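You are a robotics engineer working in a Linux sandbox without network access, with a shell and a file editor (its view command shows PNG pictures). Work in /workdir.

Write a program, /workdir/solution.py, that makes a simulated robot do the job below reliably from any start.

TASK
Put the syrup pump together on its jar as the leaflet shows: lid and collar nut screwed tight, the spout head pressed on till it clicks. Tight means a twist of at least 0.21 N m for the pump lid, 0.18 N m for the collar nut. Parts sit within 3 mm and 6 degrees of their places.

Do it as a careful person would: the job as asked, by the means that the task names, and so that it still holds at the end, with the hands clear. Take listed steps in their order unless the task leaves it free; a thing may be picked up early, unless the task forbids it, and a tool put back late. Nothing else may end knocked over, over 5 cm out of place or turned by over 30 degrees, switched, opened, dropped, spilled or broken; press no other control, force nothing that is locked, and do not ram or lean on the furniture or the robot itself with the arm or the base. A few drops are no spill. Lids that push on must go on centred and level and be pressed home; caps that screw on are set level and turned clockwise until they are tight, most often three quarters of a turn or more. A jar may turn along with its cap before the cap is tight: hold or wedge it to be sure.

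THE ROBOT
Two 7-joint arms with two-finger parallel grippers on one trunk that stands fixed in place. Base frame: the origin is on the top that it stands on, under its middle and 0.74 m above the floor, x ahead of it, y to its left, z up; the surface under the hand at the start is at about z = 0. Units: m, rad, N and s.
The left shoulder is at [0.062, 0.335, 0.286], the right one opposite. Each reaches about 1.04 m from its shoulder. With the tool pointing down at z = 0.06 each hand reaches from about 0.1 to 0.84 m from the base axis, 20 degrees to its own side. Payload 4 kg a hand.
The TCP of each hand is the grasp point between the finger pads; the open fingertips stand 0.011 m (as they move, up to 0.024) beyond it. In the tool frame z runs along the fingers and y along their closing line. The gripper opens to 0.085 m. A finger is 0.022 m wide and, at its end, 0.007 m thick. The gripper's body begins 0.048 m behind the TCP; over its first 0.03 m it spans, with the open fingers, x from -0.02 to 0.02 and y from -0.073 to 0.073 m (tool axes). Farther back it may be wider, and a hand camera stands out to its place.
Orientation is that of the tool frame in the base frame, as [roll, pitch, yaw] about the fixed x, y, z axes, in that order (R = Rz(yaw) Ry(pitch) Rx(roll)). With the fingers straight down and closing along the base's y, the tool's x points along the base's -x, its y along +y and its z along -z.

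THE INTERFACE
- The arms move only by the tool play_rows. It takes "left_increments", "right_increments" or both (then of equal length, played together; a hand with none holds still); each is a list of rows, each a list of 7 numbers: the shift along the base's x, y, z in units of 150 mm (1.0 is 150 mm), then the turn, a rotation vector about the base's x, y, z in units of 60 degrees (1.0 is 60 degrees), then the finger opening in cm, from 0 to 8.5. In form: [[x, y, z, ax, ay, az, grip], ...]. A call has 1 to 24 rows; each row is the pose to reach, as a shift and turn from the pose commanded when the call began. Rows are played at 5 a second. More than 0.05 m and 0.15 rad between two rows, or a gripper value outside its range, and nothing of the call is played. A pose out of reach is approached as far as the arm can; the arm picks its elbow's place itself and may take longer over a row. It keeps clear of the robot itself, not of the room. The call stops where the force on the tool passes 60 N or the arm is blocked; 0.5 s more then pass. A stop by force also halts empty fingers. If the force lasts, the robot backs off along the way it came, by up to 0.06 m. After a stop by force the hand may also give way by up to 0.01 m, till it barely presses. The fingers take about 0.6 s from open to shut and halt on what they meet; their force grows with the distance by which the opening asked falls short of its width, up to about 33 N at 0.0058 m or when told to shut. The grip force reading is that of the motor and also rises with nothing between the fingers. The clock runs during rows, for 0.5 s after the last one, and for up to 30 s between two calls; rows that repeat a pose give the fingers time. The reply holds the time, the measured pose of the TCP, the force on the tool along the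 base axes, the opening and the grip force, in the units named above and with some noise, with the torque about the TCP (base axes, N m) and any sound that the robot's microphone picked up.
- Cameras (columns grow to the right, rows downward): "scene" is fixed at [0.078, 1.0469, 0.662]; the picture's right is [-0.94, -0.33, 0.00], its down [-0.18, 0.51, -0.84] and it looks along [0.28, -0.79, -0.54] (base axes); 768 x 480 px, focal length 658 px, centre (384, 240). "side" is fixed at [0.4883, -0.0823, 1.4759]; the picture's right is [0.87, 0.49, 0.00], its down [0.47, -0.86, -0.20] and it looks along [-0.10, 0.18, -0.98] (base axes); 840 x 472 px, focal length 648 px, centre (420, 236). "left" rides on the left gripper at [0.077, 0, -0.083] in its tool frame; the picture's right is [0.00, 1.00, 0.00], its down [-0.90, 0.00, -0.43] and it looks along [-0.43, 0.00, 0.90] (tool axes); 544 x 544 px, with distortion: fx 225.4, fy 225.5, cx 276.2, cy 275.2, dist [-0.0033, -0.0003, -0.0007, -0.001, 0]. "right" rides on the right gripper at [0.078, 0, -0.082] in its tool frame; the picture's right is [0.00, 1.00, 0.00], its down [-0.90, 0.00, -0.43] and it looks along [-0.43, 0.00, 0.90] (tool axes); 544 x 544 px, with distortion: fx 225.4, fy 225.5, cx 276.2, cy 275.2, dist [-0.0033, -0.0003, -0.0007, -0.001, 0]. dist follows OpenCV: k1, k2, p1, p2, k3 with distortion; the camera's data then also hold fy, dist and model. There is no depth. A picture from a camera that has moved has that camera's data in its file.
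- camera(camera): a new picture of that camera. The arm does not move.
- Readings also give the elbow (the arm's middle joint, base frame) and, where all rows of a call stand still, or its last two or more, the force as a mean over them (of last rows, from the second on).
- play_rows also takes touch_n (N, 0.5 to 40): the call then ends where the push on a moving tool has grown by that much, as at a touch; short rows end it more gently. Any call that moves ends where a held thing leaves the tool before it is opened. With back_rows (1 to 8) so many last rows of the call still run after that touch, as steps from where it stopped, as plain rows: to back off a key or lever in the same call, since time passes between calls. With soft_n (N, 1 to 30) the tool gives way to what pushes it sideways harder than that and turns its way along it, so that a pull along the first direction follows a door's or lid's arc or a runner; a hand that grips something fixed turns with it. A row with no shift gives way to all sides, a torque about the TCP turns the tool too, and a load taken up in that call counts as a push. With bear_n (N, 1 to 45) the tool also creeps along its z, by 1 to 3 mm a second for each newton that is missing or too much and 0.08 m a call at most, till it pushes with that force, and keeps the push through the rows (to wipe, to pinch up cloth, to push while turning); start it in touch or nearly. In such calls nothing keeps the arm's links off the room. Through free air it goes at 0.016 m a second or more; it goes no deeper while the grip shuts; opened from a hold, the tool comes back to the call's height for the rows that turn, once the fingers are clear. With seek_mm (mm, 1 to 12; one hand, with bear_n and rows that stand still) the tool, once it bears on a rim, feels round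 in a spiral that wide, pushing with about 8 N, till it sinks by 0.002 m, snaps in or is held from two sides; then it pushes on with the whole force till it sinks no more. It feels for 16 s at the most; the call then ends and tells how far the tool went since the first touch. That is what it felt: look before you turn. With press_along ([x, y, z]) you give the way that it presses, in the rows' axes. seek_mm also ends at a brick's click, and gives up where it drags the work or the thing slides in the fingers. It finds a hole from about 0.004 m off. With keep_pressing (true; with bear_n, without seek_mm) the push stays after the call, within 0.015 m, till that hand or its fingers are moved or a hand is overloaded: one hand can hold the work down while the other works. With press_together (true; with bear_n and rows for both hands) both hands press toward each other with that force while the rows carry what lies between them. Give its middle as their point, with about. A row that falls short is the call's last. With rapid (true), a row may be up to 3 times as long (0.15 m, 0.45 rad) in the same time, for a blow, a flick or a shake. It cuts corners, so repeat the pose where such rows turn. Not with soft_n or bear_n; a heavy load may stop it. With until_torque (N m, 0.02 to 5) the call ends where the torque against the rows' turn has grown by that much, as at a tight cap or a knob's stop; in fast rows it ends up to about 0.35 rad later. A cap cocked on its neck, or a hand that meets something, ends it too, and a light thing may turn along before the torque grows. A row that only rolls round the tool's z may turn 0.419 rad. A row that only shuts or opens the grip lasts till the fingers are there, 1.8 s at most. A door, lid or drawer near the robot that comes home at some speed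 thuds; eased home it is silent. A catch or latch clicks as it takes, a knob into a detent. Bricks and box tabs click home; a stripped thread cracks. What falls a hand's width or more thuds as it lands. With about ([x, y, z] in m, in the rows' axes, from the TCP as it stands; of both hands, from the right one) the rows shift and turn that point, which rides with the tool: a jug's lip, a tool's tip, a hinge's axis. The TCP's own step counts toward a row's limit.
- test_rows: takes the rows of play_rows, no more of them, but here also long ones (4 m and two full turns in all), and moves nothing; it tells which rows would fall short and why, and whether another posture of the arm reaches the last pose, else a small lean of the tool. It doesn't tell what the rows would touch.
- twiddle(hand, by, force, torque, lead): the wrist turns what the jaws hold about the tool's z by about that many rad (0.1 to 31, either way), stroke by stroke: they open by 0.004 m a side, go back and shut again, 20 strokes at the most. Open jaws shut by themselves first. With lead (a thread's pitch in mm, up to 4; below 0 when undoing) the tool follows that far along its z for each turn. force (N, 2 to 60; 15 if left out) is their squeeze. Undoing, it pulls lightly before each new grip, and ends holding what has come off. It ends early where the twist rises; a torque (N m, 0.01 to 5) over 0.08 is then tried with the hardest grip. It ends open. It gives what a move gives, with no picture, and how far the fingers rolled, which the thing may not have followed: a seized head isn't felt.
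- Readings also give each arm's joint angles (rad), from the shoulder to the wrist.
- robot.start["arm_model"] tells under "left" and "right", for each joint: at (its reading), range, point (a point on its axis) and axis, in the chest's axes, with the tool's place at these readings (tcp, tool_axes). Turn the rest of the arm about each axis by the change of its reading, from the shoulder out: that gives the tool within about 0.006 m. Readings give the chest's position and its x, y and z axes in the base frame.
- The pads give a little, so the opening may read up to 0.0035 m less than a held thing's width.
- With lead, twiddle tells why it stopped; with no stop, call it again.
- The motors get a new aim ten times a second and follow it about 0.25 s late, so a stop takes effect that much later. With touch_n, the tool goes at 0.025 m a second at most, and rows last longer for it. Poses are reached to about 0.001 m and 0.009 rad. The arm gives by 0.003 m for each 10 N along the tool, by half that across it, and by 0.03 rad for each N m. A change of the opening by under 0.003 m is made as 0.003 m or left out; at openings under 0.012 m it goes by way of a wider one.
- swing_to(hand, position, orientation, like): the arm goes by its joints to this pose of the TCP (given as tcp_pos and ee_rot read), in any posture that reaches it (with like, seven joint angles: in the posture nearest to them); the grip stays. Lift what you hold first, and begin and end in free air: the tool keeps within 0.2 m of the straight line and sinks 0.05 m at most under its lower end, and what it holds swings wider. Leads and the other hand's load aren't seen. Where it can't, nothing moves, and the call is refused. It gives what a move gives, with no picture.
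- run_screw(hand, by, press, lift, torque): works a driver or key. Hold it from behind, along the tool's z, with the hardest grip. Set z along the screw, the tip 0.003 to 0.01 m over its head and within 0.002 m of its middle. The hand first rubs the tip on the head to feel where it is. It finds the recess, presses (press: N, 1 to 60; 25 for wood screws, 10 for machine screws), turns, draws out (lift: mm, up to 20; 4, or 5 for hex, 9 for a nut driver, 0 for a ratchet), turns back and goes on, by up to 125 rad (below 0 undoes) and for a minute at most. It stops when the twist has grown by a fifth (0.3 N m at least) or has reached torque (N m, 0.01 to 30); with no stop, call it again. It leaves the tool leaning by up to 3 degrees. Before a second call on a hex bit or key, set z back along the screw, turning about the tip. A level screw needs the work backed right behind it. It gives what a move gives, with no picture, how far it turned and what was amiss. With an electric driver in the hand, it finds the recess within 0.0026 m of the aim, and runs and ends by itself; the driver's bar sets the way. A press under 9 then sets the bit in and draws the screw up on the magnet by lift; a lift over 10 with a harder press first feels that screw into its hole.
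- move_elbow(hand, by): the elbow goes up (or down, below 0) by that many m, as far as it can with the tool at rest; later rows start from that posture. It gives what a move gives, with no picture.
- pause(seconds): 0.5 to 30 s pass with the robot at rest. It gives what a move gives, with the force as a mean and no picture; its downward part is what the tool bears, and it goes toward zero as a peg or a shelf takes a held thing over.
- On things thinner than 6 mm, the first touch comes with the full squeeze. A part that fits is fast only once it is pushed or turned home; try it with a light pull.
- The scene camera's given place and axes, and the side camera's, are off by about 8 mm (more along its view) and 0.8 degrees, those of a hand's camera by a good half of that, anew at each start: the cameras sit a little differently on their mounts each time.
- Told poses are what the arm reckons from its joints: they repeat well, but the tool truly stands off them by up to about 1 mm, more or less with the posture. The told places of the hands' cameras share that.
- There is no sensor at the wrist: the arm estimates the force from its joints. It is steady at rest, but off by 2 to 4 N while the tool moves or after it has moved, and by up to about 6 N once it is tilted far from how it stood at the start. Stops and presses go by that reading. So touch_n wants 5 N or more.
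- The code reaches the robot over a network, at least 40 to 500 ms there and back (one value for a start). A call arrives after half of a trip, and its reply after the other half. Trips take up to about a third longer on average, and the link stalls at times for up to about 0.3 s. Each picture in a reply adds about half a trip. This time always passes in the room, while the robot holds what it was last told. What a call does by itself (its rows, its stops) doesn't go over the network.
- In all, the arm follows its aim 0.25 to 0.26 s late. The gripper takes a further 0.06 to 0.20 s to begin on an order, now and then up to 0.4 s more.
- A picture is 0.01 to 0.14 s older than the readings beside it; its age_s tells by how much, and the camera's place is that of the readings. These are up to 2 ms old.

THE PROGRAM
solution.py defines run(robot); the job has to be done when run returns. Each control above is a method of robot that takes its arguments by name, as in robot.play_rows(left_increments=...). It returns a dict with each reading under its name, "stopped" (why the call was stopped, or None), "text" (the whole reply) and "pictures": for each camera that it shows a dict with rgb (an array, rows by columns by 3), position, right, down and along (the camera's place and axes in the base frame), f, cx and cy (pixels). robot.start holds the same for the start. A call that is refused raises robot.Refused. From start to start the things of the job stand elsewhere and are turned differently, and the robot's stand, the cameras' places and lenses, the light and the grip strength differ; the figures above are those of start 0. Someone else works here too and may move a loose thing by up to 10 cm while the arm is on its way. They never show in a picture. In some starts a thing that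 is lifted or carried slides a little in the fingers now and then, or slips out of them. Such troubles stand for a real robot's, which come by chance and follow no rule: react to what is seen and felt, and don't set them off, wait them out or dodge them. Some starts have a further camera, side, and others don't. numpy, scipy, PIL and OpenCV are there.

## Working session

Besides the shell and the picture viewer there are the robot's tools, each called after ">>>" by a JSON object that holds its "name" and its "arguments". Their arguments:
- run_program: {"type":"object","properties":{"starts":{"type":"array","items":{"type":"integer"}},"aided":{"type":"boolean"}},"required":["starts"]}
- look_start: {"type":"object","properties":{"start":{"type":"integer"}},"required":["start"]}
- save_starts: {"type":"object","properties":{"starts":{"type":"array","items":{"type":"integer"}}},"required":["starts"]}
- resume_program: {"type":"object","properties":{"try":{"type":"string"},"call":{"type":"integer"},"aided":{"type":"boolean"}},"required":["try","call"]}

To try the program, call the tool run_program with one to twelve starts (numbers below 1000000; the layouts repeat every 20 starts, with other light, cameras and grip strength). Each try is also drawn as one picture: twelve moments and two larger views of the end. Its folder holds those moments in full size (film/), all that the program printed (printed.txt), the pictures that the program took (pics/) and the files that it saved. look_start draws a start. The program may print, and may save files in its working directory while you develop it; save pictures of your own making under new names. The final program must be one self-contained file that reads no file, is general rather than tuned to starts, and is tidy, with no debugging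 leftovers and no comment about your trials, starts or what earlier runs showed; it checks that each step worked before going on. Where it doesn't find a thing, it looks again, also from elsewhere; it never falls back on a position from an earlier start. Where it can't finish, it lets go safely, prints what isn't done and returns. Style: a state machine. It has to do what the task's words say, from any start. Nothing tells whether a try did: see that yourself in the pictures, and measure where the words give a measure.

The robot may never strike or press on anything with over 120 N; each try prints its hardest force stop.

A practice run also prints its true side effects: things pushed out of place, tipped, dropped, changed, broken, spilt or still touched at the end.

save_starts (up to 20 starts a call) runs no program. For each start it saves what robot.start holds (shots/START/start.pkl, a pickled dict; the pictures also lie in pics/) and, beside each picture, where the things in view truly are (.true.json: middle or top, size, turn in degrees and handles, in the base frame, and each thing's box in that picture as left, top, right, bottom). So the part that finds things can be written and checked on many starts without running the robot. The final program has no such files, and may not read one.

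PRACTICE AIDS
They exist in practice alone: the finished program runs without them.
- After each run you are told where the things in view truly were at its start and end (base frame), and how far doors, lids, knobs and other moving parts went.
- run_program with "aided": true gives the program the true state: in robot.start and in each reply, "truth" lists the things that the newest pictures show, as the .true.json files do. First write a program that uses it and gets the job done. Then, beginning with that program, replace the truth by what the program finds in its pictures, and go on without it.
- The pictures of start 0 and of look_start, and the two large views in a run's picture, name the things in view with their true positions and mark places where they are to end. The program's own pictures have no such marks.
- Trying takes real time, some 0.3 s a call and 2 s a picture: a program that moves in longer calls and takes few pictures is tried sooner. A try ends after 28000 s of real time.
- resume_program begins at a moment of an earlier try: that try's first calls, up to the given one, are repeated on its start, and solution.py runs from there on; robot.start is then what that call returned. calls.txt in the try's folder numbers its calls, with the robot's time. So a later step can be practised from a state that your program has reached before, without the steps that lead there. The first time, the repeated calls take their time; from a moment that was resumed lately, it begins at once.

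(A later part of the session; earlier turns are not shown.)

```bash
cd /workdir && cat src/30*.py src/40*.py
```

```text
# ----------------------------------------------------------------------------
# The arms: kinematics, body and the calls that move them
# ----------------------------------------------------------------------------

FULL_OPENING = 0.085
ROW_STEP, ROW_TURN, ROWS_PER_CALL = 0.046, 0.14, 24
JOINT_STEP, JOINT_MARGIN = 0.15, 0.06
GIVE = 0.0003  # metres that the arm yields for each newton along the tool
NO_LOAD = np.zeros((0, 4))


def tip_depth(opening):
    """How far the fingertips stand beyond the TCP; the fingers swing on an arc."""
    return np.sqrt(0.0571 ** 2 - (opening / 2 - 0.0051) ** 2) - 0.0327


def hand_spheres(opening):
    """Rows of x, y, z and radius, in the tool frame, that cover the gripper, its cameras and the box on its back."""
    tip, half = tip_depth(opening), opening / 2
    central = [(0, 0, -0.100, 0.042), (0, 0, -0.140, 0.046), (0.085, 0, -0.093, 0.028), (0.055, 0, -0.112, 0.022),
               (0, 0, -0.062, 0.014)]
    paired = [(0.060, 0.026, -0.168, 0.028), (-0.043, 0.009, -0.096, 0.021), (-0.043, 0.009, -0.115, 0.021),
              (0, 0.054, -0.085, 0.021), (0, half + 0.022, tip - 0.060, 0.018),
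              (0, half + 0.0075, tip - 0.014, 0.0075), (0, 0.020, -0.073, 0.025), (0, half + 0.0075, tip - 0.028, 0.0075),
              *[(x, half + 0.013, tip - 0.048, 0.012) for x in (-0.005, 0.005)],
              *[(x, half + 0.0035, tip - back, 0.0035) for x in (-0.0075, 0.0075) for back in (0.0035, 0.013, 0.023, 0.034)],
              (0, half + 0.0035, tip - 0.0035, 0.0035)]
    return np.array(central + [(x, side * y, z, radius) for x, y, z, radius in paired for side in (1, -1)])


class Arm:
    """One arm: its model, its last readings and the pose that it was last told."""

    # Spheres along the links: from joint, to joint, share of the way, radius.
    LINKS = np.array([(1, 3, 0.4, 0.055), (1, 3, 0.6, 0.055), (1, 3, 0.8, 0.06), (1, 3, 1.0, 0.07),
                      (3, 5, 0.25, 0.055), (3, 5, 0.5, 0.05), (3, 5, 0.75, 0.05), (3, 5, 1.0, 0.06),
                      (5, 6, 0.4, 0.052), (5, 6, 0.75, 0.048)])
    HAND = np.array([(0, 0.03, -0.015, 0.036), (0, -0.03, -0.015, 0.036), (0, 0.04, -0.07, 0.045), (0, -0.04, -0.07, 0.045),
                     (-0.01, 0, -0.12, 0.056), (0.08, 0, -0.095, 0.034), (0.055, 0, -0.168, 0.05)])

    def __init__(self, name, start):
        model = start["arm_model"][name]
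        chest = pose_of(start["chest position"], np.transpose(start["chest axes"]))
        self.name = name
        self.rest = np.array(model["at"])
        self.low, self.high = np.transpose(model["range"])
        self.points = transform(chest, model["point"])
        self.axes = unit(np.array(model["axis"]) @ chest[:3, :3].T)
        self.cross = np.cross(self.axes[:, None], -np.eye(3))
        self.tool = chest @ pose_of(model["tcp"], Rotation.from_matrix(np.transpose(model["tool_axes"])).as_matrix())
        self.base = self.points[0] * (1, 1, 0)
        self.read(start)
        self.aim, self.aim_readings, self.order = self.pose, 1, FULL_OPENING
        self.load = NO_LOAD

    def read(self, reply):
        axes = Rotation.from_euler("xyz", reply[self.name + "_ee_rot"]).as_matrix()
        self.pose = pose_of(reply[self.name + "_tcp_pos"], axes)
        self.joints = np.array(reply[self.name + "_joint angles"])
        self.opening = reply[self.name + "_gripper_width"]
        self.force = np.array(reply.get(self.name + "_mean force", reply[self.name + "_ft_force"]))
        self.torque = np.array(reply[self.name + "_ft_torque"])

    def forward(self, joints):
        """For rows of joint angles: the tool poses, and each joint's point and axis."""
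        count = len(joints)
        rotation, origin = np.tile(np.eye(3), (count, 1, 1)), np.zeros((count, 3))
        points, axes = np.empty((count, 7, 3)), np.empty((count, 7, 3))
        for i, cross in enumerate(self.cross):
            points[:, i], axes[:, i] = rotation @ self.points[i] + origin, rotation @ self.axes[i]
            angle = (joints[:, i] - self.rest[i])[:, None, None]
            rotation = rotation @ (np.eye(3) + np.sin(angle) * cross + (1 - np.cos(angle)) * (cross @ cross))
            origin = points[:, i] - rotation @ self.points[i]
        poses = np.tile(np.eye(4), (count, 1, 1))
        poses[:, :3, :3], poses[:, :3, 3] = rotation @ self.tool[:3, :3], rotation @ self.tool[:3, 3] + origin
        return poses, points, axes

    def solve(self, joints, goals, rounds=8):
        """Go to the goals by the least joint motion, as the arm does; gives joints and whether they got there."""
        for _ in range(rounds):
            poses, points, axes = self.forward(joints)
            error = np.hstack(gap(poses, goals))
            jacobian = np.concatenate([np.cross(axes, poses[:, None, :3, 3] - points), axes], axis=2)
            normal = np.swapaxes(jacobian, 1, 2) @ jacobian + 2e-5 * np.eye(6)
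            step = (jacobian @ np.linalg.solve(normal, error[..., None]))[..., 0]
            joints = joints + step / np.maximum(1, np.abs(step).max(axis=1, keepdims=True) / 0.3)
        return joints, (np.abs(error).max(axis=1) < 0.003) & (self.slack(joints) > JOINT_MARGIN)

    def slack(self, joints):
        """How far each posture is from a joint's end or from a stretched elbow."""
        return np.minimum(np.minimum(joints - self.low, self.high - joints).min(axis=-1), joints[..., 3] - 0.2)

    def postures(self, goals, swivels=(0.0,)):
        """Elbow-up postures for each goal, by swivel and wrist flip: (goals, kinds, 7), and which are good."""
        straight, points, axes = (item[0] for item in self.forward(np.zeros((1, 7))))
        sense = np.sign(axes[:, 2])
        upper, fore, hand = np.diff([points[1, 2], points[3, 2], points[5, 2], straight[2, 3]])
        shape = (len(goals), 2 * len(swivels))
        goals = np.repeat(goals, shape[1], axis=0)
        swivel = np.tile(np.repeat(swivels, 2), shape[0])
        flip = np.tile([1, -1], len(goals) // 2)

        wrist = goals[:, :3, 3] - hand * goals[:, :3, 2] - self.base - UP * points[1, 2]
        bend = np.arccos(np.clip((length(wrist) ** 2 - upper ** 2 - fore ** 2) / (2 * upper * fore), -0.9, 0.99))
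        radius = length(wrist[:, :2])
        aside = np.arcsin(np.clip(fore * np.sin(bend) * np.sin(swivel) / radius, -0.95, 0.95))
        joints = np.zeros((len(goals), 7))
        joints[:, 0] = sense[0] * wrap(np.arctan2(wrist[:, 1], wrist[:, 0]) - aside)
        joints[:, 1] = (np.arctan2(radius * np.cos(aside), wrist[:, 2])
                        - np.arctan2(fore * np.sin(bend) * np.cos(swivel), upper + fore * np.cos(bend)))
        joints[:, 2], joints[:, 3] = sense[2] * swivel, bend

        poses, _, axes = self.forward(joints)
        basis = np.stack([np.cross(axes[:, 5], poses[:, :3, 2]), axes[:, 5], poses[:, :3, 2]], axis=2)
        rest = np.swapaxes(basis, 1, 2) @ goals[:, :3, :3] @ np.swapaxes(poses[:, :3, :3], 1, 2) @ basis
        joints[:, 4] = sense[4] * np.arctan2(flip * rest[:, 1, 2], flip * rest[:, 0, 2])
        joints[:, 5] = flip * np.arccos(np.clip(rest[:, 2, 2], -1, 1))
        joints[:, 6] = sense[6] * np.arctan2(flip * rest[:, 2, 1], -flip * rest[:, 2, 0])
        joints, good = self.solve(joints, goals)
        return joints.reshape(*shape, 7), good.reshape(shape)

    def link_spheres(self, points):
        first, second = self.LINKS[:, 0].astype(int), self.LINKS[:, 1].astype(int)
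        return points[:, first] + self.LINKS[:, 2:3] * (points[:, second] - points[:, first]), self.LINKS[:, 3]

    def outline(self, joints):
        """Centres, for each posture, and radii of a few spheres that cover the whole arm; the last seven are the hand."""
        poses, points, _ = self.forward(joints)
        centres, radii = self.link_spheres(points)
        shoulder = np.stack([points[:, 1], 0.8 * points[:, 1] + 0.2 * points[:, 3]], axis=1)
        return (np.concatenate([shoulder, centres, transform_all(poses, self.HAND[:, :3])], axis=1),
                np.r_[0.072, 0.058, radii, self.HAND[:, 3]])


class Rig:
    """The robot's controls, in terms of poses."""

    def __init__(self, robot):
        self.robot = robot
        self.arms = [Arm(name, robot.start) for name in ("left", "right")]

    def other(self, arm):
        return self.arms[arm is self.arms[0]]

    def call(self, control, **arguments):
        try:
            reply = getattr(self.robot, control)(**arguments)
        except self.robot.Refused as refusal:
            raise Setback(f"{control} was refused: {refusal}") from refusal
        if "left_tcp_pos" in reply:
            for arm in self.arms:
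                arm.read(reply)
        return reply

    def special(self, control, arm, **arguments):
        """Use a control that steers the hand by itself."""
        reply = self.call(control, hand=arm.name, **arguments)
        arm.aim, arm.aim_readings = arm.pose, 0
        return reply

    def play(self, arm, path, **options):
        """Play rows of poses; tells whether all were played, and gives the last reply."""
        for first in range(0, len(path), ROWS_PER_CALL):
            chunk = np.asarray(path[first:first + ROWS_PER_CALL])
            offset, rotation = gap(arm.aim, chunk)
            rows = np.column_stack([offset / 0.15, rotation / (60 * DEGREE), np.full(len(chunk), 100 * arm.order)])
            reply = self.call("play_rows", **{arm.name + "_increments": rows.tolist()}, **options)
            whole = not reply["stopped"] and not any(words in reply["text"] for words in ("out of reach", "would meet"))
            self.track_aim(arm, chunk[-1], whole, options)
            if not whole:
                break
        return whole, reply

    @staticmethod
    def track_aim(arm, told, whole, options):
        """Rows count from the commanded pose: follow it, and learn it better from the readings after free moves."""
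        offset, rotation = gap(arm.aim, told)
        if not whole and "touch_n" in options:
            share = gap(arm.aim, arm.pose)[0] @ offset / (offset @ offset + 1e-12)
            arm.aim, arm.aim_readings = moved(arm.aim, share * offset, share * rotation), 0
        elif not whole:
            arm.aim, arm.aim_readings = arm.pose, 0
        elif "bear_n" in options:
            arm.aim, arm.aim_readings = moved(told, UP * (arm.pose[2, 3] - told[2, 3] - GIVE * options["bear_n"])), 0
        elif (length(offset) > 0.004 or length(rotation) > 0.1) and length(arm.force) < 7:
            arm.aim_readings += 1
            arm.aim = moved(told, *np.divide(gap(told, arm.pose), arm.aim_readings))
        else:
            arm.aim = told

    def glide(self, arm, *goals, step=ROW_STEP, **options):
        """Move in straight lines through the goals."""
        path = []
        for start, goal in zip([arm.aim, *goals], goals):
            offset, rotation = gap(start, goal)
            path.extend(between(start, goal, 1 + int(max(length(offset) / step, length(rotation) / ROW_TURN))))
        return self.play(arm, path, **options)

    @staticmethod
    def insist(outcome):
        """Raise a setback unless the move went all the way."""
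        whole, reply = outcome
        if not whole:
            raise Setback("a move ended early: " + (reply["stopped"] or "out of reach"))

    def stay(self, arm, rows=1, **options):
        return self.play(arm, [arm.aim] * rows, **options)[1]

    def set_fingers(self, arm, opening):
        arm.order = float(np.clip(opening, 0, FULL_OPENING))
        self.stay(arm, 2)

    def picture(self, arm):
        self.stay(arm)
        return self.call("camera", camera=arm.name)["pictures"][arm.name]


# ----------------------------------------------------------------------------
# Planning: postures and ways that keep clear of everything known
# ----------------------------------------------------------------------------

SWIVELS = (0.0, 0.6, -0.6, 1.1, -1.1)
TRAVEL_MARGIN, CARRY_HEIGHT, CLIMB = 0.025, 0.06, 1.5
RISES = np.arange(18) * 0.015
EXITS = np.vstack([np.outer((0, 0.05, 0.1, 0.16, 0.22, 0.3, 0.4), UP),
                   *[0.11 * heading(np.arange(6) * np.pi / 3) + UP * rise for rise in (0.02, 0.14, 0.28)]])


class NoWay(Setback):
    """No clear way was found; nothing has moved."""


def as_rows(start, path, postures):
    """Thin a finely sampled path out to rows as long as the robot allows, and as slow as keeps the elbow where foreseen."""
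    offset, rotation = gap(np.concatenate([start[None], path[:-1]]), path)
    swiftest = np.abs(np.diff(postures, axis=0)).max(axis=1)
    effort = np.cumsum(np.max([length(offset) / ROW_STEP, length(rotation) / ROW_TURN, swiftest / JOINT_STEP], axis=0))
    count = int(effort[-1]) + 1
    rows = []
    for mark in np.arange(1, count + 1) * effort[-1] / count:
        i = min(np.searchsorted(effort, mark), len(path) - 1)
        before, spent = (path[i - 1], effort[i - 1]) if i else (start, 0.0)
        share = (mark - spent) / max(effort[i] - spent, 1e-9)
        rows.append(moved(before, share * offset[i], share * rotation[i]))
    return rows


def spaces_between(centres, radii, others, other_radii):
    """For a stack of sets of spheres: how far each sphere is from the nearest of the other spheres."""
    return (length(centres[:, :, None] - others[:, None]) - radii[:, None] - other_radii).min(axis=2)


class Planner:
    """Chooses postures and ways, and has the rig follow them."""

    def __init__(self, rig, world):
        self.rig, self.world = rig, world

    def hand_room(self, poses, opening, load=NO_LOAD, **among):
        """For each tool pose the distance of each sphere of hand and load from the things in the room."""
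        spheres = np.vstack([hand_spheres(opening), load])
        return self.world.distance(transform_all(poses, spheres[:, :3]), **among) - spheres[:, 3]

    def hand_clearance(self, poses, opening, load=NO_LOAD, **among):
        return self.hand_room(poses, opening, load, **among).min(axis=1)

    def arm_clearance(self, arm, joints, alone=False):
        """Least distance of the links from the room, and of links and hand from the robot, for each posture.

        With alone, the other arm is taken to be away but for its shoulder.
        """
        centres, radii = arm.outline(joints)
        other = self.rig.other(arm)
        others, other_radii = other.outline(other.joints[None])
        count = 1 if alone else len(other_radii)
        return np.hstack([self.world.distance(centres[:, 2:-7]) - radii[2:-7],
                          spaces_between(centres[:, 9:], radii[9:], centres[:, :4], radii[:4]),
                          spaces_between(centres[:, 2:], radii[2:], others[:, :count], other_radii[:count])]).min(axis=1)

    def strain(self, arm, joints, alone=False):
        """How awkward each posture is; infinite where it would touch something."""
        room = self.arm_clearance(arm, joints, alone)
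        elbow = arm.forward(joints)[1][:, 3, 2]
        cost = (2 * np.maximum(0, 0.45 - arm.slack(joints)) + 15 * np.maximum(0, 0.06 - room)
                + 3 * np.maximum(0, 0.35 - np.abs(joints[:, 5])) + 0.3 * (joints[:, 5] < 0)
                + 2 * np.maximum(0, 0.55 - elbow) + 0.1 * np.abs(joints[:, 2]))
        return np.where(room > (0.022 if alone else 0.012), cost, np.inf)

    def ease(self, arm, *stations):
        """For stacks of poses passed in turn: the strain of the best posture for each, with the other arm away."""
        joints, good = arm.postures(stations[0], SWIVELS[:3])
        kinds = good.shape[1]
        cost = np.full(good.size, np.inf)
        index = np.flatnonzero(good)
        joints, worst = joints.reshape(-1, 7)[index], np.zeros(len(index))
        for station in stations if len(index) else ():
            joints, good = arm.solve(joints, station[index // kinds], 5)
            worst = np.maximum(worst, np.where(good, self.strain(arm, joints, alone=True), np.inf))
        cost[index] = worst
        trespass = np.maximum(0, 0.42 - length((stations[-1][:, :3, 3] - self.rig.other(arm).base)[:, :2]))
        return cost.reshape(-1, kinds).min(axis=1) + 8 * trespass

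    def follow(self, arm, joints, paths):
        """Predict the postures along equally long paths: (paths, poses, 7), and which paths can be followed."""
        track, good = [], np.ones(len(paths), bool)
        for i in range(paths.shape[1]):
            before = joints
            joints, reached = arm.solve(joints, paths[:, i], 3)
            good &= reached | (arm.slack(joints) > arm.slack(before) - 0.002) & (i < 8)
            good &= np.abs(joints - before).max(axis=1) < 0.6
            track.append(joints)
        return np.stack(track, axis=1), good

    def clear_test(self, arm, goal):
        """A test for poses on the way to the goal: hand and load keep their margin, or near the ends what room they have there."""
        opening, ends = max(arm.opening, arm.order), np.array([arm.aim, goal])
        at_ends = np.minimum(self.hand_room(ends, opening, arm.load), 0.01) - 0.002

        def clear(stack):
            poses = stack.reshape(-1, 4, 4)
            away = np.maximum(0, length(poses[:, None, :3, 3] - ends[:, :3, 3]) - 0.04)
            needed = np.minimum(TRAVEL_MARGIN, (at_ends + 0.15 * away[..., None]).min(axis=1))
            return (self.hand_room(poses, opening, arm.load) >= needed).all(axis=1).reshape(stack.shape[:-2])
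        return clear

    def low_ways(self, arm, goal):
        """Short ways of 40 poses that rise only where they must, so that a load that slips has not far to fall."""
        clear, spheres = self.clear_test(arm, goal), np.vstack([hand_spheres(arm.opening), arm.load])
        offset, rotation = gap(arm.aim, goal)
        share, ways = np.linspace(0, 1, 30), []
        for bow in (0, 0.3, -0.3, 0.6, -0.6) if length(offset[:2]) > 0.05 else ():
            for extra in (0, -2 * np.pi * np.sign(rotation[2])):
                poses = np.array([moved(moved(arm.aim, done * offset + bow * np.sin(np.pi * done) * np.cross(UP, offset),
                                              done * rotation), 0, done * extra * UP) for done in share])
                poses[:, 2, 3] += CARRY_HEIGHT - (transform_all(poses, spheres[:, :3])[..., 2] - spheres[:, 3]).min(axis=1)
                blocked = ~clear(np.array([shift(z=rise) for rise in RISES])[:, None] @ poses)
                heights = poses[:, 2, 3] + np.max(blocked * (RISES[:, None] + RISES[1]), axis=0)
                heights[[0, -1]] = np.maximum(heights[[0, -1]], (arm.aim[2, 3], goal[2, 3]))
                poses[:, 2, 3] = np.max(heights - CLIMB * length(poses[:, None, :2, 3] - poses[:, :2, 3]), axis=1)
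                path = np.concatenate([between(arm.aim, poses[0], 6), poses[1:], between(poses[-1], goal, 5)])
                steps = gap(path[:-1], path[1:])
                if clear(path).all():
                    ways.append((path[1:, 2, 3] @ np.maximum(length(steps[0]) / ROW_STEP, length(steps[1]) / ROW_TURN), path))
        return [(path[None], None) for _, path in sorted(ways, key=score_of)]

    @staticmethod
    def exits(arm, pose, postures, clear):
        """Clear straight lines from a pose into free air: their poses, the postures at their ends, and their cost."""
        lines = np.array([between(pose, shift(*offset) @ pose, 5) for offset in EXITS])
        free = clear(lines).all(axis=1)
        for line_, offset in zip(lines[free], EXITS[free]):
            joints, good = arm.solve(postures, np.tile(line_[-1], (len(postures), 1, 1)))
            if good.any() or not offset.any():
                yield line_, joints[good] if good.any() else joints, length(offset) + 3 * length(offset[:2])

    def ways(self, arm, goal, headroom):
        """Clear ways out, across and in to the goal: 40 poses and 30 postures across for each.

        Short ones that keep the headroom over the pump come first, since someone may have moved it.
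        """
        ends, good = arm.postures(goal[None], SWIVELS)
        direct, reached = arm.solve(arm.joints[None], goal[None], 15)
        ends = np.vstack([ends[good], direct[reached]])
        if not len(ends):
            return
        clear = self.clear_test(arm, goal)
        floor = 0 if headroom is None else self.world.pump().height + headroom
        spheres = np.vstack([hand_spheres(arm.opening), arm.load])
        outs, ins = list(self.exits(arm, arm.aim, arm.joints[None], clear)), list(self.exits(arm, goal, ends, clear))

        def cost(pair):
            lowest = [(transform(line_[-1], spheres[:, :3])[:, 2] - spheres[:, 3]).min() for line_, _, _ in pair]
            return sum(item[2] for item in pair) + 5 * np.maximum(0, floor - np.array(lowest)).sum()

        for (out, begin, _), (in_, over, _) in sorted(((a, b) for a in outs for b in ins), key=cost):
            across = begin + np.linspace(0, 1, 31)[1:, None] * (over - begin)[:, None]
            poses = arm.forward(across.reshape(-1, 7))[0].reshape(-1, 30, 4, 4)
            poses[:, -1] = in_[-1]
            good = clear(poses[:, 2::5]).all(axis=1)
            if good.any():
                good[good] = clear(poses[good]).all(axis=1)
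            if good.any():
                yield np.array([[*out, *middle, *in_[-2::-1], goal] for middle in poses[good]]), across[good]

    def best_way(self, arm, goal, then, swinging, bearable=np.inf):
        """The poses of a way that the arm can follow and go on from, and its postures; or None."""
        onward = [pose for start, end in zip([goal, *then], then) for pose in between(start, end, 3)]
        allowed = min(0.012, self.arm_clearance(arm, arm.joints[None])[0] - 0.002)
        headroom = 0.08 if swinging else 0.015 if length(gap(arm.aim, goal)[0][:2]) > 0.1 else None
        low = self.low_ways(arm, goal) if len(arm.load) and not swinging else []
        for paths, across in chain(low, islice(self.ways(arm, goal, headroom), 16)):
            paths = np.array([[*path, *onward] for path in paths])
            if swinging:
                track, good = self.follow(arm, across[:, -1], paths[:, 35:])
                track = np.concatenate([across, track], axis=1)
            else:
                track, good = self.follow(arm, np.tile(arm.joints, (len(paths), 1)), paths)
            strain = self.strain(arm, track[:, -1])
            good &= strain < bearable
            for i in np.argsort(strain + 0.1 * np.abs(np.diff(track, axis=1)).max(axis=2).sum(axis=1)):
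                if good[i] and self.arm_clearance(arm, track[i]).min() > allowed:
                    return paths[i, :40], across[i] if swinging else np.vstack([arm.joints, track[i, :40]])
        return None

    def raise_elbow(self, arm):
        """Least-motion moves let the elbow drift sideways; bring it back up where that is clear, and tell if so."""
        joints, good = arm.postures(arm.pose[None])
        best = min(joints[good], key=lambda item: np.abs(item - arm.joints)[4:].max(), default=arm.joints)
        rise = np.diff(arm.forward(np.array([arm.joints, best]))[1][:, 3, 2])[0]
        on_the_way = arm.joints + np.linspace(0.2, 1, 5)[:, None] * (best - arm.joints)
        if rise < 0.03 or np.abs(best - arm.joints).max() > 1.8 or self.arm_clearance(arm, on_the_way).min() < 0.03:
            return False
        self.rig.special("move_elbow", arm, by=float(rise - 0.004))
        return True

    def travel(self, arm, goal, then=()):
        """Take the hand to the goal through free air, in a posture that can go on to further poses."""
        postures, good = arm.postures(np.array([goal, *then][-1:]), SWIVELS)
        bearable = 1.0 + self.strain(arm, postures[good]).min(initial=np.inf)
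        way = self.best_way(arm, goal, then, False, bearable)
        if way is None and self.raise_elbow(arm):
            way = self.best_way(arm, goal, then, False, bearable)
        swing = None if way else self.best_way(arm, goal, then, True, bearable)
        if swing:
            self.swing(arm, *swing)
            return
        way = way or self.best_way(arm, goal, then, False)
        if way is None:
            raise NoWay(f"no clear way for the {arm.name} hand")
        self.rig.insist(self.rig.play(arm, as_rows(arm.aim, *way)))

    def swing(self, arm, path, postures):
        """Follow a way, and change the arm's posture while going across."""
        self.rig.insist(self.rig.glide(arm, path[4]))
        reply = self.rig.special("swing_to", arm, position=path[34, :3, 3].tolist(), like=postures[-1].tolist(),
                                 orientation=Rotation.from_matrix(path[34, :3, :3]).as_euler("xyz").tolist())
        self.rig.insist((not reply["stopped"], reply))
        self.rig.insist(self.rig.glide(arm, path[-1]))

    def park(self, arm, busy_at=()):
        """Hold the hand high by its own shoulder, out of the way of the other hand going to these poses."""
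        places = np.array([pose_of(arm.base + heading(angle) * radius + UP * 0.45) @ turn(z=angle + np.pi) @ POINT_DOWN
                           for radius in (0.25, 0.34) for angle in np.arange(-8, 9) * np.pi / 12])
        joints, good = (item[:, 0] for item in arm.postures(places))
        way = length(places[:, :3, 3] - arm.aim[:3, 3])
        cost = np.where(good, self.strain(arm, joints, alone=True), np.inf) + 0.5 * way + 0.3 * (way > 0.01)
        cost[self.hand_clearance(places, FULL_OPENING) < TRAVEL_MARGIN] = np.inf
        busy = self.rig.other(arm)
        postures = [busy.joints]
        if len(busy_at):
            reaching, good = busy.postures(np.array(busy_at))
            postures += [*reaching[good], (reaching[good][:1].sum(axis=0) + busy.joints) / (1 + good.any())]
        centres, radii = busy.outline(np.array(postures))
        spaces = spaces_between(*arm.outline(joints), centres.reshape(1, -1, 3), np.tile(radii, len(postures)))
        cost += 5 * np.maximum(0, 0.16 - spaces).sum(axis=1)
        self.try_in_turn([(arm, places[i]) for i in np.argsort(cost)[:4] if np.isfinite(cost[i])])

    def visit(self, arms, poses, costs=0.0, tidy=True):
        """Take one of the hands to one of the poses, whichever is easiest; gives that arm."""
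        costs = np.where(self.hand_clearance(poses, FULL_OPENING) > 0.02, costs, np.inf)
        options = []
        for arm in arms:
            offset, rotation = gap(np.tile(arm.aim, (len(poses), 1, 1)), poses)
            total = costs + self.ease(arm, poses) + 2 * length(offset) + 0.2 * length(rotation)
            options += [(total[i], arm, poses[i]) for i in np.flatnonzero(np.isfinite(total))]
        return self.try_in_turn([option[1:] for option in sorted(options, key=lambda option: option[0])[:4]], tidy)

    def try_in_turn(self, options, tidy=False, then=()):
        """Travel to the first (arm, pose) to which there is a way; tidy parks the other arm first."""
        for arm, pose in options:
            try:
                if tidy:
                    self.park(self.rig.other(arm), [pose])
                if length(np.array(gap(arm.aim, pose))).max() > 0.02 or len(then):
                    self.travel(arm, pose, then)
                return arm
            except NoWay:
                continue
        raise NoWay("none of the wanted poses can be reached")
```

```bash
cd /workdir && cat src/50*.py src/60*.py src/65*.py
```

```text
# ----------------------------------------------------------------------------
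# Vision: pictures of the hand cameras, and fitting the shapes' edges to them
# ----------------------------------------------------------------------------

SAMPLE_PIXELS = 2.5

# Each colour as ranges of blue against red, of green and of lightness, all counted from the wood of the top.
COLOURS = {"grey": [(0.1, 0.8), (-0.23, 0.14), (-9, 9)], "white": [(0.1, 0.8), (-0.23, 0.14), (-0.35, 9)],
           "black": [(-0.2, 0.8), (-0.23, 0.14), (-9, -0.3)], "blue": [(0.65, 9), (-0.4, 0.1), (-9, 9)],
           "green": [(0.2, 1.2), (0.17, 9), (-9, 9)], "yellow": [(-9, -0.1), (0.08, 9), (-9, 9)],
           "red": [(-9, -0.1), (-9, -0.17), (-9, 9)], "wood": [(-0.35, 0.28), (-0.2, 0.2), (-9, 9)]}

# Straight edges on one side of the open gripper, in the tool frame (mm); they show where the camera sits.
GRIPPER_EDGES = np.array([
    [(-11.15, 42.83, 4.72), (-11.11, 42.78, -24.91)], [(6.44, 41.85, 8.24), (-4.94, 42.76, 10.28)],
    [(10.73, 47.81, 7.09), (10.69, 42.67, 6.99)], [(7.03, 56.0, -8.29), (7.12, 56.0, -21.68)],
    [(16.9, 29.47, -50.05), (16.95, 20.81, -60.17)], [(17.2, 37.85, -58.52), (17.28, 28.26, -69.77)],
    [(9.99, 14.89, -49.3), (10.13, 8.21, -49.37)], [(9.98, 6.66, -49.63), (10.05, 0.97, -51.19)],
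    [(12.64, 73.04, -44.02), (12.74, 71.23, -57.38)], [(-12.07, 61.77, -44.81), (-12.01, 59.25, -63.78)],
    [(6.89, 66.18, -33.71), (6.99, 61.11, -31.96)]])


def gripper_hulls(opening):
    """Convex bodies, in the tool frame, that cover the gripper as its own camera sees it."""
    half, tip = 500 * opening, 1000 * tip_depth(opening)
    pad = [(11, y, z) for y in (half, half + 7) for z in (tip - 3, tip - 38)] + [(7, half, tip), (7, half + 7, tip)]
    finger = [(7, y, z) for y in (half + 3, half + 14) for z in (tip - 6, tip - 50)]
    links = [(17, half + 1, tip - 43), (17, half + 9, tip - 39), (13, half + 27, tip - 45), (13, half + 32, tip - 50),
             (13, 72, -90), (17, 6.5, -77), (-17, 6.5, -77)]
    palm = [(10, 0, -49), (10, 17, -49), (18, 22, -60), (30, 30, -85), (30, 0, -85)]
    return [np.vstack([body, np.multiply(body, (-1, 1, 1))]) * (1, side, 1) / 1000
            for body in (pad, finger, links, palm) for side in (1, -1)]


def camera_pose(picture):
    axes = np.column_stack([picture[axis] for axis in ("right", "down", "along")])
    return pose_of(picture["position"], Rotation.from_matrix(axes).as_matrix())


class View:
    """A picture with its camera's pose and lens, and a mask of where the robot is not in the way."""

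    def __init__(self, picture, pose):
        self.pose, self.eye = pose, pose[:3, 3]
        self.focal = np.array([picture["f"], picture.get("fy", picture["f"])])
        self.centre = np.array([picture["cx"], picture["cy"]])
        self.distortion = picture.get("dist", [0] * 5)
        self.tones = cv2.GaussianBlur(np.asarray(picture["rgb"], np.float32), (0, 0), 0.6)
        self.free = np.pad(np.ones(np.subtract(self.tones.shape[:2], 6), np.uint8), 3)
        self.wood, self.maps = np.zeros(3), {}

    def shades(self):
        """For each pixel how blue against red, how green and how light it is."""
        return np.log(self.tones + 8) @ np.array([(-1, -0.5, 1 / 3), (0, 1, 1 / 3), (1, -0.5, 1 / 3)], np.float32)

    def tint(self, colour):
        """For each pixel how far it has that colour, from 0 to 1."""
        if colour not in self.maps:
            low, high = np.transpose(COLOURS[colour])
            shades = self.shades() - self.wood
            self.maps[colour] = np.clip(np.minimum(shades - low, high - shades) / (0.18, 0.1, 0.35), 0, 1).prod(axis=2).astype(np.float32)
        return self.maps[colour]

    def grain(self, blur):
        """For each pixel the way that edges run there, as a vector of twice their angle; it is short where they are faint."""
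        if blur not in self.maps:
            across, down = (cv2.Scharr(self.tones, cv2.CV_32F, *order, scale=1 / 32) for order in ((1, 0), (0, 1)))
            tensor = np.stack([across ** 2 - down ** 2, 2 * across * down, across ** 2 + down ** 2], axis=2).sum(axis=3)
            tensor = cv2.GaussianBlur(tensor, (0, 0), blur)
            self.maps[blur] = (tensor[..., :2] / (tensor[..., 2:] + 80 / blur)).astype(np.float16)
        return self.maps[blur]

    def block(self, mask, hulls):
        """Clear the mask where the convex bodies show."""
        for hull in hulls:
            if np.any((hull - self.eye) @ self.pose[:3, 2] > 0.01):
                corners = cv2.convexHull(np.clip(self.project(hull), -2e4, 2e4).round().astype(np.int32))
                cv2.fillConvexPoly(mask, corners, 0)
                cv2.polylines(mask, [corners], True, 0, 2)
        return mask

    def project(self, points):
        local = (points - self.eye) @ self.pose[:3, :3]
        x, y = np.moveaxis(local[..., :2] / np.maximum(local[..., 2:], 0.003), -1, 0)
        k1, k2, p1, p2, k3 = self.distortion
        r2 = x * x + y * y
        near = r2 < 5
        swell = 1 + near * (r2 * (k1 + r2 * (k2 + r2 * k3)) + 2 * p1 * y + 2 * p2 * x)
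        return np.stack([x * swell + near * p2 * r2, y * swell + near * p1 * r2], axis=-1) * self.focal + self.centre

    def edges(self, shapes, pose, screens=()):
        """The shapes' edge points in sight: in the room, in the picture, and their normals in the picture."""
        eye = transform(inverse(pose), self.eye)
        spacing = SAMPLE_PIXELS * length(eye - shapes[0].skin.mean(axis=0)) / self.focal[0]
        points, tangents = joined([shape.edges(eye, spacing) for shape in shapes])
        for shape in shapes:
            seen = ~shape.hides(points, eye)
            points, tangents = points[seen], tangents[seen]
        points, tangents = transform(pose, points), tangents @ pose[:3, :3].T
        pixels = self.project(points)
        along = unit(self.project(points + 1e-4 * tangents) - pixels)
        seen = self.sees(points, screens)
        return points[seen], pixels[seen], along[seen, ::-1] * (1, -1)

    def sees(self, points, screens=()):
        """Which points are in the picture and hidden neither by the robot nor by the screens: (thing, pose) pairs."""
        seen = (look_up(self.free, self.project(points)) > 0) & ((points - self.eye) @ self.pose[:3, 2] > 0.01)
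        rays = unit(points - self.eye)
        for thing, pose in screens:
            near = np.flatnonzero(seen & (length(np.cross(rays, transform(pose, thing.centre) - self.eye)) < thing.reach))
            for shape in thing.shapes if len(near) else ():
                seen[near] &= ~shape.hides(transform(inverse(pose), points[near]), transform(inverse(pose), self.eye))
        return seen

    def nearest_edges(self, pixels, normals, reach):
        """How far along each normal the picture has its likeliest edge, and how much that edge counts."""
        offsets = np.arange(-2 * reach - 2, 2 * reach + 3) / 2
        across = np.array([-1, 0, 1])[:, None, None] * normals[:, ::-1] * (1, -1)
        spots = ((pixels + across)[:, :, None] + offsets[:, None] * normals[:, None]).astype(np.float32)
        strips = cv2.remap(self.tones, spots.reshape(-1, len(offsets), 2), None, cv2.INTER_CUBIC).reshape(3, len(pixels), -1, 3)
        profile = strips.mean(axis=0)
        slope = length(profile[:, 2:] - profile[:, :-2])
        askew = length(strips[2] - strips[0])[:, 2:-2] / 2
        before, here, after = slope[:, :-2], slope[:, 1:-1], slope[:, 2:]
        worth = (here >= before) * (here > after) * here ** 2 / (here ** 2 + (2 * askew) ** 2 + 10 ** 2)
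        best = np.arange(len(pixels)), np.argmax(worth * np.sqrt(here) * np.exp(-(offsets[2:-2] / reach) ** 2), axis=1)
        peak = (after - before)[best] / np.maximum(2 * here - before - after, 1e-6)[best] / 4
        return offsets[2:-2][best[1]] + np.clip(peak, -0.25, 0.25), worth[best]

    def sensitivity(self, points, normals):
        """Pixels that edge points move along their normals for each metre along the base axes."""
        return np.sum((self.project(points + 1e-5 * np.eye(3)[:, None]) - self.project(points)) * normals, axis=2).T / 1e-5


def look_up(image, pixels):
    columns, rows = np.moveaxis(np.clip(np.rint(pixels), 0, np.subtract(image.shape[1::-1], 1)).astype(int), -1, 0)
    return image[rows, columns]


def freedom(shifts=(), turns=()):
    """The ways in which a fit may change a pose, each as long as it is likely: rows of shift and rotation vector."""
    return np.array([[*item, 0, 0, 0] for item in shifts] + [[0, 0, 0, *item] for item in turns])


def fit(shapes, pose, views, ways, pivot=None, screens=(), reaches=(4, 3, 2, 2)):
    """Move the shapes till their edges lie on the pictures'; gives the pose and the share of edges that match."""
    pivot = transform(pose, shapes[0].skin.mean(axis=0)) if pivot is None else pivot
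    amounts, now, match = np.zeros(len(ways)), pose, 0.0
    for reach in reaches:
        pieces = []
        for view in views:
            points, pixels, normals = view.edges(shapes, now, screens)
            if len(points):
                pull = view.sensitivity(points, normals)
                pieces.append((np.hstack([pull, np.cross(points - pivot, pull)]) @ ways.T, *view.nearest_edges(pixels, normals, reach)))
        if not pieces:
            return pose, 0.0
        slopes, offsets, worth = joined(pieces)
        step = np.zeros(len(ways))
        for tolerance in reach * np.array([0.6, 0.4, 0.3, 0.25, 0.25]):
            weights = worth / (1 + ((offsets - slopes @ step) / tolerance) ** 2) ** 2
            step = np.linalg.solve((slopes.T * weights) @ slopes + np.eye(len(ways)), slopes.T @ (weights * offsets) - amounts)
        amounts += step
        offset, rotation = np.split(amounts @ ways, 2)
        now = pose_of(pivot + offset) @ turn(*rotation) @ pose_of(-pivot) @ pose
        match = np.sum(worth * np.exp(-((offsets - slopes @ step) / 0.8) ** 2)) / (len(worth) + 10)
    return now, match


def find_mount(pictures, told):
    """Where the camera truly sits on the tool, from pictures of the open gripper; and how well they match."""
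    views = [View(picture, told) for picture in pictures]
    shapes = [Lines(np.vstack([GRIPPER_EDGES, GRIPPER_EDGES * (1, -1, 1)]))]
    ways, pivot = freedom(0.005 * np.eye(3), 0.008 * np.eye(3)), told[:3, 3]
    guesses = [fit(shapes, pose_of(0.007 * np.subtract(offset, 1)), views[:2], ways, pivot, reaches=(20, 14, 9, 5, 3))
               for offset in np.ndindex(3, 3, 3)]
    pose, match = fit(shapes, max(guesses, key=lambda item: item[1])[0], views, ways, pivot, reaches=(3, 2, 2))
    return inverse(pose) @ told, match


# ----------------------------------------------------------------------------
# Finding things: where their colour shows in all views, which pose explains the edges there
# ----------------------------------------------------------------------------

CELL = 0.003
TOP_SIZE = np.array([1.25, 0.88])
LEVEL = np.eye(3)[:2]
LIKELY, SURE = 0.6, 0.88


def top_grid(corners, cell):
    """Points on the top between two corners."""
    x, y = np.meshgrid(*[np.arange(low, high, cell) for low, high in np.transpose(corners)], indexing="ij")
    return np.stack([x, y, np.zeros_like(x)], axis=-1)


def wood_shade(views):
    """The usual shade of the top in these views."""
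    spots = top_grid([(0.03, -0.36), (0.63, 0.42)], 0.018).reshape(-1, 3)
    samples = np.vstack([look_up(view.shades(), view.project(spots[view.sees(spots)])) for view in views])
    return np.median(samples[samples[:, 0] < np.percentile(samples[:, 0], 30) + 0.12], axis=0)


def top_corners(views):
    """Two opposite corners of the top: where a rectangle of its size, either way round, covers the most wood."""
    grid = top_grid([(-0.4, -1.1), (1.4, 1.1)], 0.005)
    spots = grid.reshape(-1, 3)
    seen = np.array([view.sees(spots) / length(spots - view.eye) ** 2 for view in views])
    wood = np.array([look_up(view.tint("wood"), view.project(spots)) for view in views])
    vote = (seen * (wood - 0.4)).sum(axis=0).reshape(grid.shape[:2])
    options = []
    for size in (TOP_SIZE, TOP_SIZE[::-1]):
        cover = ndimage.uniform_filter(vote, np.rint(size / 0.005).astype(int), mode="constant")
        middle = grid[np.unravel_index(np.argmax(cover), cover.shape)][:2]
        options.append((cover.max(), np.array([middle - size / 2, middle + size / 2])))
    return max(options, key=score_of)[1]


def likeness(thing, pose, views, screens=(), step=0.0, count=0):
    """How well edges and colour bear the thing out (about 1 where it is), and its pose, at the best shift on a level grid."""
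    offsets = (np.array(list(np.ndindex(2 * count + 1, 2 * count + 1))) - count) * step @ LEVEL
    centre, total, weight = transform(pose, thing.centre), np.zeros(len(offsets)), 10
    for view in views:
        points, pixels, normals = view.edges(thing.shapes, pose, screens)
        skin = transform(pose, thing.skin)
        skin = view.project(skin[view.sees(skin, screens)])
        if len(points) < 6:
            continue
        moves = (view.project(centre + offsets) - view.project(centre))[:, None]
        blur = 2.0 ** np.clip(np.rint(np.log2(0.4 * step * view.focal[0] / length(centre - view.eye) + 0.5)), -0.5, 3)
        twice = np.column_stack([normals[:, 0] ** 2 - normals[:, 1] ** 2, 2 * normals[:, 0] * normals[:, 1]])
        sparse = slice(None, None, 1 + len(points) // 150)
        score = np.sum(look_up(view.grain(blur), pixels[sparse] + moves) * twice[sparse], axis=2).mean(axis=1)
        if len(skin):
            rim = cv2.convexHull(view.project(transform(pose, thing.body)).astype(np.float32))[:, 0]
            rim = np.vstack([rim + share * (np.roll(rim, 1, axis=0) - rim) for share in (0, 0.33, 0.67)])
            halo = rim + 0.1 * (rim - rim.mean(axis=0)) + 2 * unit(rim - rim.mean(axis=0))
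            tint = view.tint(thing.colour)
            score = (score + look_up(tint, skin + moves).mean(axis=1) - 0.7 * look_up(tint, halo + moves).mean(axis=1)) / 2
        total += len(points) * score
        weight += len(points)
    return total.max() / weight / thing.clarity, pose_of(offsets[np.argmax(total)]) @ pose


def likely_spots(thing, views, world):
    """The places, best first, where a patch of the thing's colour and size shows from all sides."""
    grid = top_grid(world.top + [[0.015], [-0.015]], CELL)
    if RACK in world.poses and thing not in (JAR, LEAFLET):
        grid[(np.abs(transform(inverse(world.poses[RACK]), grid))[..., :2] < (0.11, 0.035)).all(axis=2), 2] = 0.008
    covers = [(other, pose) for other, pose in world.others(thing) if other is not RACK]
    if LID in world.stacked and thing is not JAR:
        grid[length(grid[..., :2] - world.poses[LID][:2, 3]) < LID.size, 2] = world.poses[LID][2, 3] + 0.0133
    level = grid + UP * {JAR.name: 0.11, LEAFLET.name: 0.06}.get(thing.name, min(thing.height / 2, 0.014))
    shown, seen = np.zeros(grid.shape[:2]), np.zeros(grid.shape[:2])
    for view in views:
        pixels = view.project(level).astype(np.float32)
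        open_ = view.block(view.free.copy(), [transform(pose, hull) for other, pose in covers for hull in other.hulls])
        weight = np.where(grid[..., 2] > 0.05, look_up(view.free, pixels), look_up(open_, pixels)) / length(level - view.eye) ** 2
        shown += weight * cv2.remap(view.tint(thing.colour), pixels, None, cv2.INTER_LINEAR)
        seen += weight
    share = shown / (seen + 2)
    near, wide = (ndimage.uniform_filter(share, 1 + 2 * int(factor * thing.size / CELL), mode="nearest") for factor in (0.7, 2.2))
    merit = near - 0.8 * wide
    if LEAFLET in world.poses and thing is not LEAFLET:
        merit[(np.abs(transform(inverse(world.poses[LEAFLET]), grid))[..., :2] < (0.21, 0.096)).all(axis=2)] = 0
    while merit.max() > 0.04:
        peak = np.unravel_index(np.argmax(merit), merit.shape)
        labels = ndimage.label((merit > 0.5 * merit[peak]) & (length(grid - grid[peak]) < 5 * thing.size))[0]
        patch = labels == labels[peak]
        yield np.r_[grid[patch].mean(axis=0)[:2], grid[peak][2]]
        merit[ndimage.distance_transform_edt(~patch) * CELL < 0.7 * thing.size] = 0


def nearest(views, point, screens):
    """The views that show the point, the nearest first."""
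    return sorted((view for view in views if view.sees(point[None], screens)[0]), key=lambda view: length(view.eye - point))


def settle(thing, pose, views, screens, sway):
    """Fit a resting thing that may be off by about sway; a flat foot stays flat. Gives likeness and pose."""
    flat = abs(pose[2, 2]) > 0.999
    ways = freedom([*sway * LEVEL, UP * (0.0003 if flat else 0.003)], [*LEVEL * (0.0003 if flat else 0.08), UP * 0.15])
    reach = int(np.clip(sway / 0.004, 3, 10))
    return likeness(thing, fit(thing.shapes, pose, views, ways, None, screens, (reach, reach, 3, 2, 2))[0], views, screens)


def examine(thing, spot, views, screens):
    """The likeness and pose of the thing near a spot, whichever way it lies."""
    views = nearest(views, spot + UP * min(thing.height / 2, 0.1), screens)
    step, trials = max(0.0015, thing.size / 5), []
    for rest in thing.rests + thing.leans:
        spread = np.sqrt(np.mean(length(transform(rest, thing.cloud - thing.centre)[:, :2]) ** 2))
        count = 1 if thing.round and abs(rest[2, 2]) > 0.999 else int(np.clip(np.pi * spread / step, 8, 40))
        sweep = [likeness(thing, thing.resting(turn(z=2 * np.pi * i / count) @ rest, spot), views[:3], (), step, 6)
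                 for i in range(count)]
        trials += sorted(sweep, key=score_of, reverse=True)[:3]
    trials.sort(key=score_of, reverse=True)
    return max((settle(thing, pose, views[:5], screens, 3 * step) for score, pose in trials[:5] if score > 0.7 * trials[0][0]),
               key=score_of, default=(0, None))


def windings(thing):
    """The turns about its own axis in which to try a thing; which way the spring's coils begin is not kept."""
    return np.arange(4 if thing is SPRING else 1) * np.pi / 2


def refind(thing, pose, views, screens, span=0.008):
    """The likeness and pose of a thing that should be within about span of the given pose."""
    centre = transform(pose, thing.centre)
    views = sorted(views, key=lambda view: length(view.eye - centre) + (not view.sees(centre[None])[0]))[:5]
    guesses = [pose] + [likeness(thing, pose @ turn(z=angle), views, screens, span / 8, 8)[1] for angle in windings(thing)]
    score, found = max((settle(thing, guess, views, screens, span / 2) for guess in guesses), key=score_of)
    return score, found @ turn(z=yaw_of(inverse(found) @ pose) if thing is SPRING else 0)


def fit_held(part, view, inside):
    """Where the part sits in the tool's frame: as expected, unless the view shows that it slid or tipped."""
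    x, y, z = view.tool[:3, :3].T
    expected, pivot = view.tool @ inside, transform(view.tool, (0, 0, 0.012))

    def attempt(drop, tip, looseness):
        ways = freedom([0.0007 * x, 0.0003 * y, 0.0007 * z, 0.003 * looseness * UP],
                       [0.003 * x, 0.04 * looseness * y, 0.003 * z, 0.03 * expected[:3, 2]])
        guess = pose_of(pivot - UP * drop) @ turn(*tip * y) @ pose_of(-pivot) @ expected
        pose, match = fit(part.shapes, guess, [view], ways, pivot, (), (5, 4, 3, 2, 2))
        rise, tipped = (transform(pose @ inverse(expected), pivot) - pivot)[2], lean_of(inverse(expected) @ pose)
        return match - 0.04 * (looseness == 1) - max(50 * rise, -5 * rise) - 0.9 * tipped, pose

    slid = [attempt(drop, tip, 1) for drop in (0, 0.003, 0.006, 0.009, 0.013) for tip in (0, 0.12, -0.12)]
    return inverse(view.tool) @ max([attempt(0, 0, 0.15), *slid], key=score_of)[1]


def bore_contrast(view, jar):
    """How much lighter the middle of the barrel's floor is than its rim, seen straight down the bore.

    The floor is dark; the ball lights up its middle, and the spring then its rim too.
    """
    offsets = 0.0007 * (np.array(list(np.ndindex(5, 5))) - 2) @ LEVEL
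    rings = [transform(jar, offsets[:, None] + circle(*ring, 24)[0]) for ring in ((0.0053, 0.091), (0.0092, 0.088))]
    middle, rim = np.median(look_up(view.shades()[..., 2], view.project(np.array(rings))), axis=2)
    return (middle - rim)[np.argmin(rim)]


def label_bearing(views, jar):
    """The direction that the jar's dark label faces, or None as long as no end of it has been seen well."""
    out, votes = heading(np.arange(360) * DEGREE), np.zeros(360)
    for view in views:
        facing, light = np.sum(unit((view.eye - jar[:3, 3] - out * JAR.size)[:, :2]) * out[:, :2], axis=1), []
        for height in (0.027, 0.040, 0.079, 0.092):
            points = jar[:3, 3] + out * JAR.size + UP * height
            pixels = view.project(points)[None].astype(np.float32)
            seen = view.sees(points, [(LID, jar @ shift(z=LID.seat))]) & (facing > 0.3)
            light.append(np.where(seen, cv2.remap(view.shades()[..., 2], pixels, None, cv2.INTER_LINEAR)[0], np.nan))
        darker = np.fmax(*np.clip([light[0] - light[1], light[3] - light[2]], 0, 0.7))
        votes += np.nan_to_num(darker / 0.35 - 1) * facing
    cover = ndimage.uniform_filter1d(votes, 103, mode="wrap") * 103
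    best = np.argmax(cover)
    distinct = cover[best] - max(cover[best - 8], cover[(best + 8) % 360])
    return best * DEGREE if cover[best] > 8 and distinct > 3 else None


class Eyes:
    """Takes views with the hand cameras and keeps the world up to date with them."""

    def __init__(self, rig, world):
        self.rig, self.world = rig, world
        self.first = rig.robot.start["pictures"]
        self.told = {arm: inverse(arm.pose) @ camera_pose(self.first[arm.name]) for arm in rig.arms}
        self.mounts, self.woods = {}, {}
        self.misses = []

    def shoot(self, arm):
        """A picture, with the tool's pose and the bodies that cover the robot in it."""
        picture = self.rig.picture(arm)
        tool = camera_pose(picture) @ inverse(self.told[arm])
        covers = [transform(tool, hull) for hull in gripper_hulls(arm.opening)]
        covers += [post.hull() for post in self.world.posts]
        for each in self.rig.arms:
            centres, radii = each.outline(each.joints[None])
            spheres = list(zip(centres[0], radii))
            covers += [centre + 0.85 * radius * SPHERE for centre, radius in spheres[:9 if each is arm else None]]
        return picture, tool, covers

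    def develop(self, arm, shots):
        """Views from shots; the first ones of a camera also show where it sits and how it renders the wood."""
        if arm not in self.mounts:
            self.mounts[arm] = find_mount([self.first[arm.name]] + [shot[0] for shot in shots], self.told[arm])[0]
        views = []
        for picture, tool, covers in shots:
            view = View(picture, tool @ self.mounts[arm])
            view.block(view.free, covers)
            views.append(view)
        if arm not in self.woods:
            self.woods[arm] = wood_shade(views)
        for view, (_, tool, _) in zip(views, shots):
            view.wood, view.tool = self.woods[arm], tool
        return views

    def look(self, arm):
        return self.develop(arm, [self.shoot(arm)])[0]

    def sights(self, arm, tools, thing, held=()):
        """For each tool pose, how many points on the thing's edges the camera would see from there."""
        view = View(self.first[arm.name], self.mounts[arm])
        view.block(view.free, gripper_hulls(arm.order or arm.opening))
        model, pose = self.model(thing), self.world.poses[thing]

        def sight(tool):
            screens = [(other, inverse(tool) @ place) for other, place in self.world.others(thing)]
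            return len(view.edges(model.shapes, inverse(tool) @ pose, [*screens, *held])[0])
        return np.array([sight(tool) for tool in tools])

    def model(self, thing):
        return self.world.pump() if thing is JAR else thing

    def refind(self, thing, views):
        pose = self.world.poses[thing]
        return refind(self.model(thing), shift(z=-pose[2, 3] * (thing is JAR)) @ pose, views, self.world.others(thing))

    def is_there(self, thing, pose, views):
        """Whether the thing shows at that pose in the latest view that has much of it in sight."""
        model, screens = self.model(thing), self.world.others(thing)
        counts = [len(view.edges(model.shapes, pose, screens)[0]) for view in views]
        latest = [view for view, count in zip(views, counts) if count >= 0.4 * max(counts)][-1:]
        if thing is JAR:
            return fit(model.shapes, pose, latest, freedom(0.0003 * np.eye(3)), None, screens, (2,))[1] > 0.24
        return likeness(model, pose, latest, screens)[0] > 0.8 * LIKELY

    def find_on_pump(self, part, height, views):
        """The likeness of a part on the pump and its pose in the jar's frame: at the expected height, or higher."""
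        jar, screens = self.world.poses[JAR], self.world.others(part)

        def tints(pose):
            skin = transform(pose, part.skin)
            shown = [look_up(view.tint(part.colour), view.project(skin[view.sees(skin, screens)])) for view in views]
            return np.concatenate([[0], *shown])

        spins = [jar @ shift(z=height) @ turn(z=spin * DEGREE) for spin in range(0, 360 if part is SPOUT else 1, 3)]
        guess = spins[np.argmax(ndimage.gaussian_filter1d([np.sum(tints(pose) - 0.5) for pose in spins], 1, mode="wrap"))]
        ways = freedom([*0.0007 * LEVEL, 0.002 * UP], [*0.03 * LEVEL, 0.06 * UP])
        finds = []
        for rise in (0, 0.004, 0.008, 0.013, 0.02, 0.03, 0.045, 0.06):
            pose, match = fit(part.shapes, guess @ shift(z=rise), views, ways, None, screens, (4, 4, 3, 2, 2))
            vivid = 0.7 * (tints(pose).mean() - 0.45) if part.colour in ("blue", "yellow", "red") else 0
            finds.append((1.6 * match + vivid - 0.15 * (rise > 0), inverse(jar) @ pose))
        return max(finds, key=score_of)

    def discount(self, thing, find):
        """A find counts for less each time that a closer look did not bear it out."""
        score, pose = find
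        missed = sum(other is thing and length(place[:3, 3] - pose[:3, 3]) < 0.015 for other, place in self.misses) if score else 0
        return score - 0.12 * missed, pose

    def finds(self, thing, views):
        """The likeness and pose of the thing wherever it may be, the likeliest places first."""
        world, screens = self.world, self.world.others(thing)
        if thing in world.poses:
            yield self.refind(thing, views)
        if thing is PLUNGER and RACK in world.poses:
            score, pose = refind(thing, world.poses[RACK] @ RACK_SOCKET, views, screens, 0.002)
            yield 1.3 * score, pose
        if JAR in world.poses and world.stacked.keys() | {thing} == set(STEPS[:len(world.stacked) + 1]) and thing not in IN_BORE:
            score, place = self.find_on_pump(thing, thing.landing, nearest(views, world.poses[JAR][:3, 3] + UP * thing.landing, ())[:5])
            yield score, world.poses[JAR] @ place
        for spot in islice(likely_spots(thing, views, world), 5):
            score, pose = examine(self.model(thing), spot, views, screens)
            if score and np.array_equal(np.sign(transform(pose, thing.centre)[:2] - world.top), [[1, 1], [-1, -1]]):
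                yield score, pose

    def update(self, views, keep=False):
        """Search for what is not known; unless told to keep it, see that the rest is still in its place."""
        world = self.world
        if world.top is None:
            world.top = top_corners(views)
        for thing in THINGS:
            if thing in world.stacked or keep and thing in world.poses:
                continue
            score, pose = 0, None
            for find in self.finds(thing, views):
                score, pose = max((score, pose), self.discount(thing, find), key=score_of)
                if score > SURE:
                    break
            if score > LIKELY:
                world.put(thing, pose)
            elif thing not in (RACK, LEAFLET):
                world.take(thing)
        if LEAFLET in world.poses:
            world.place_wall()
```

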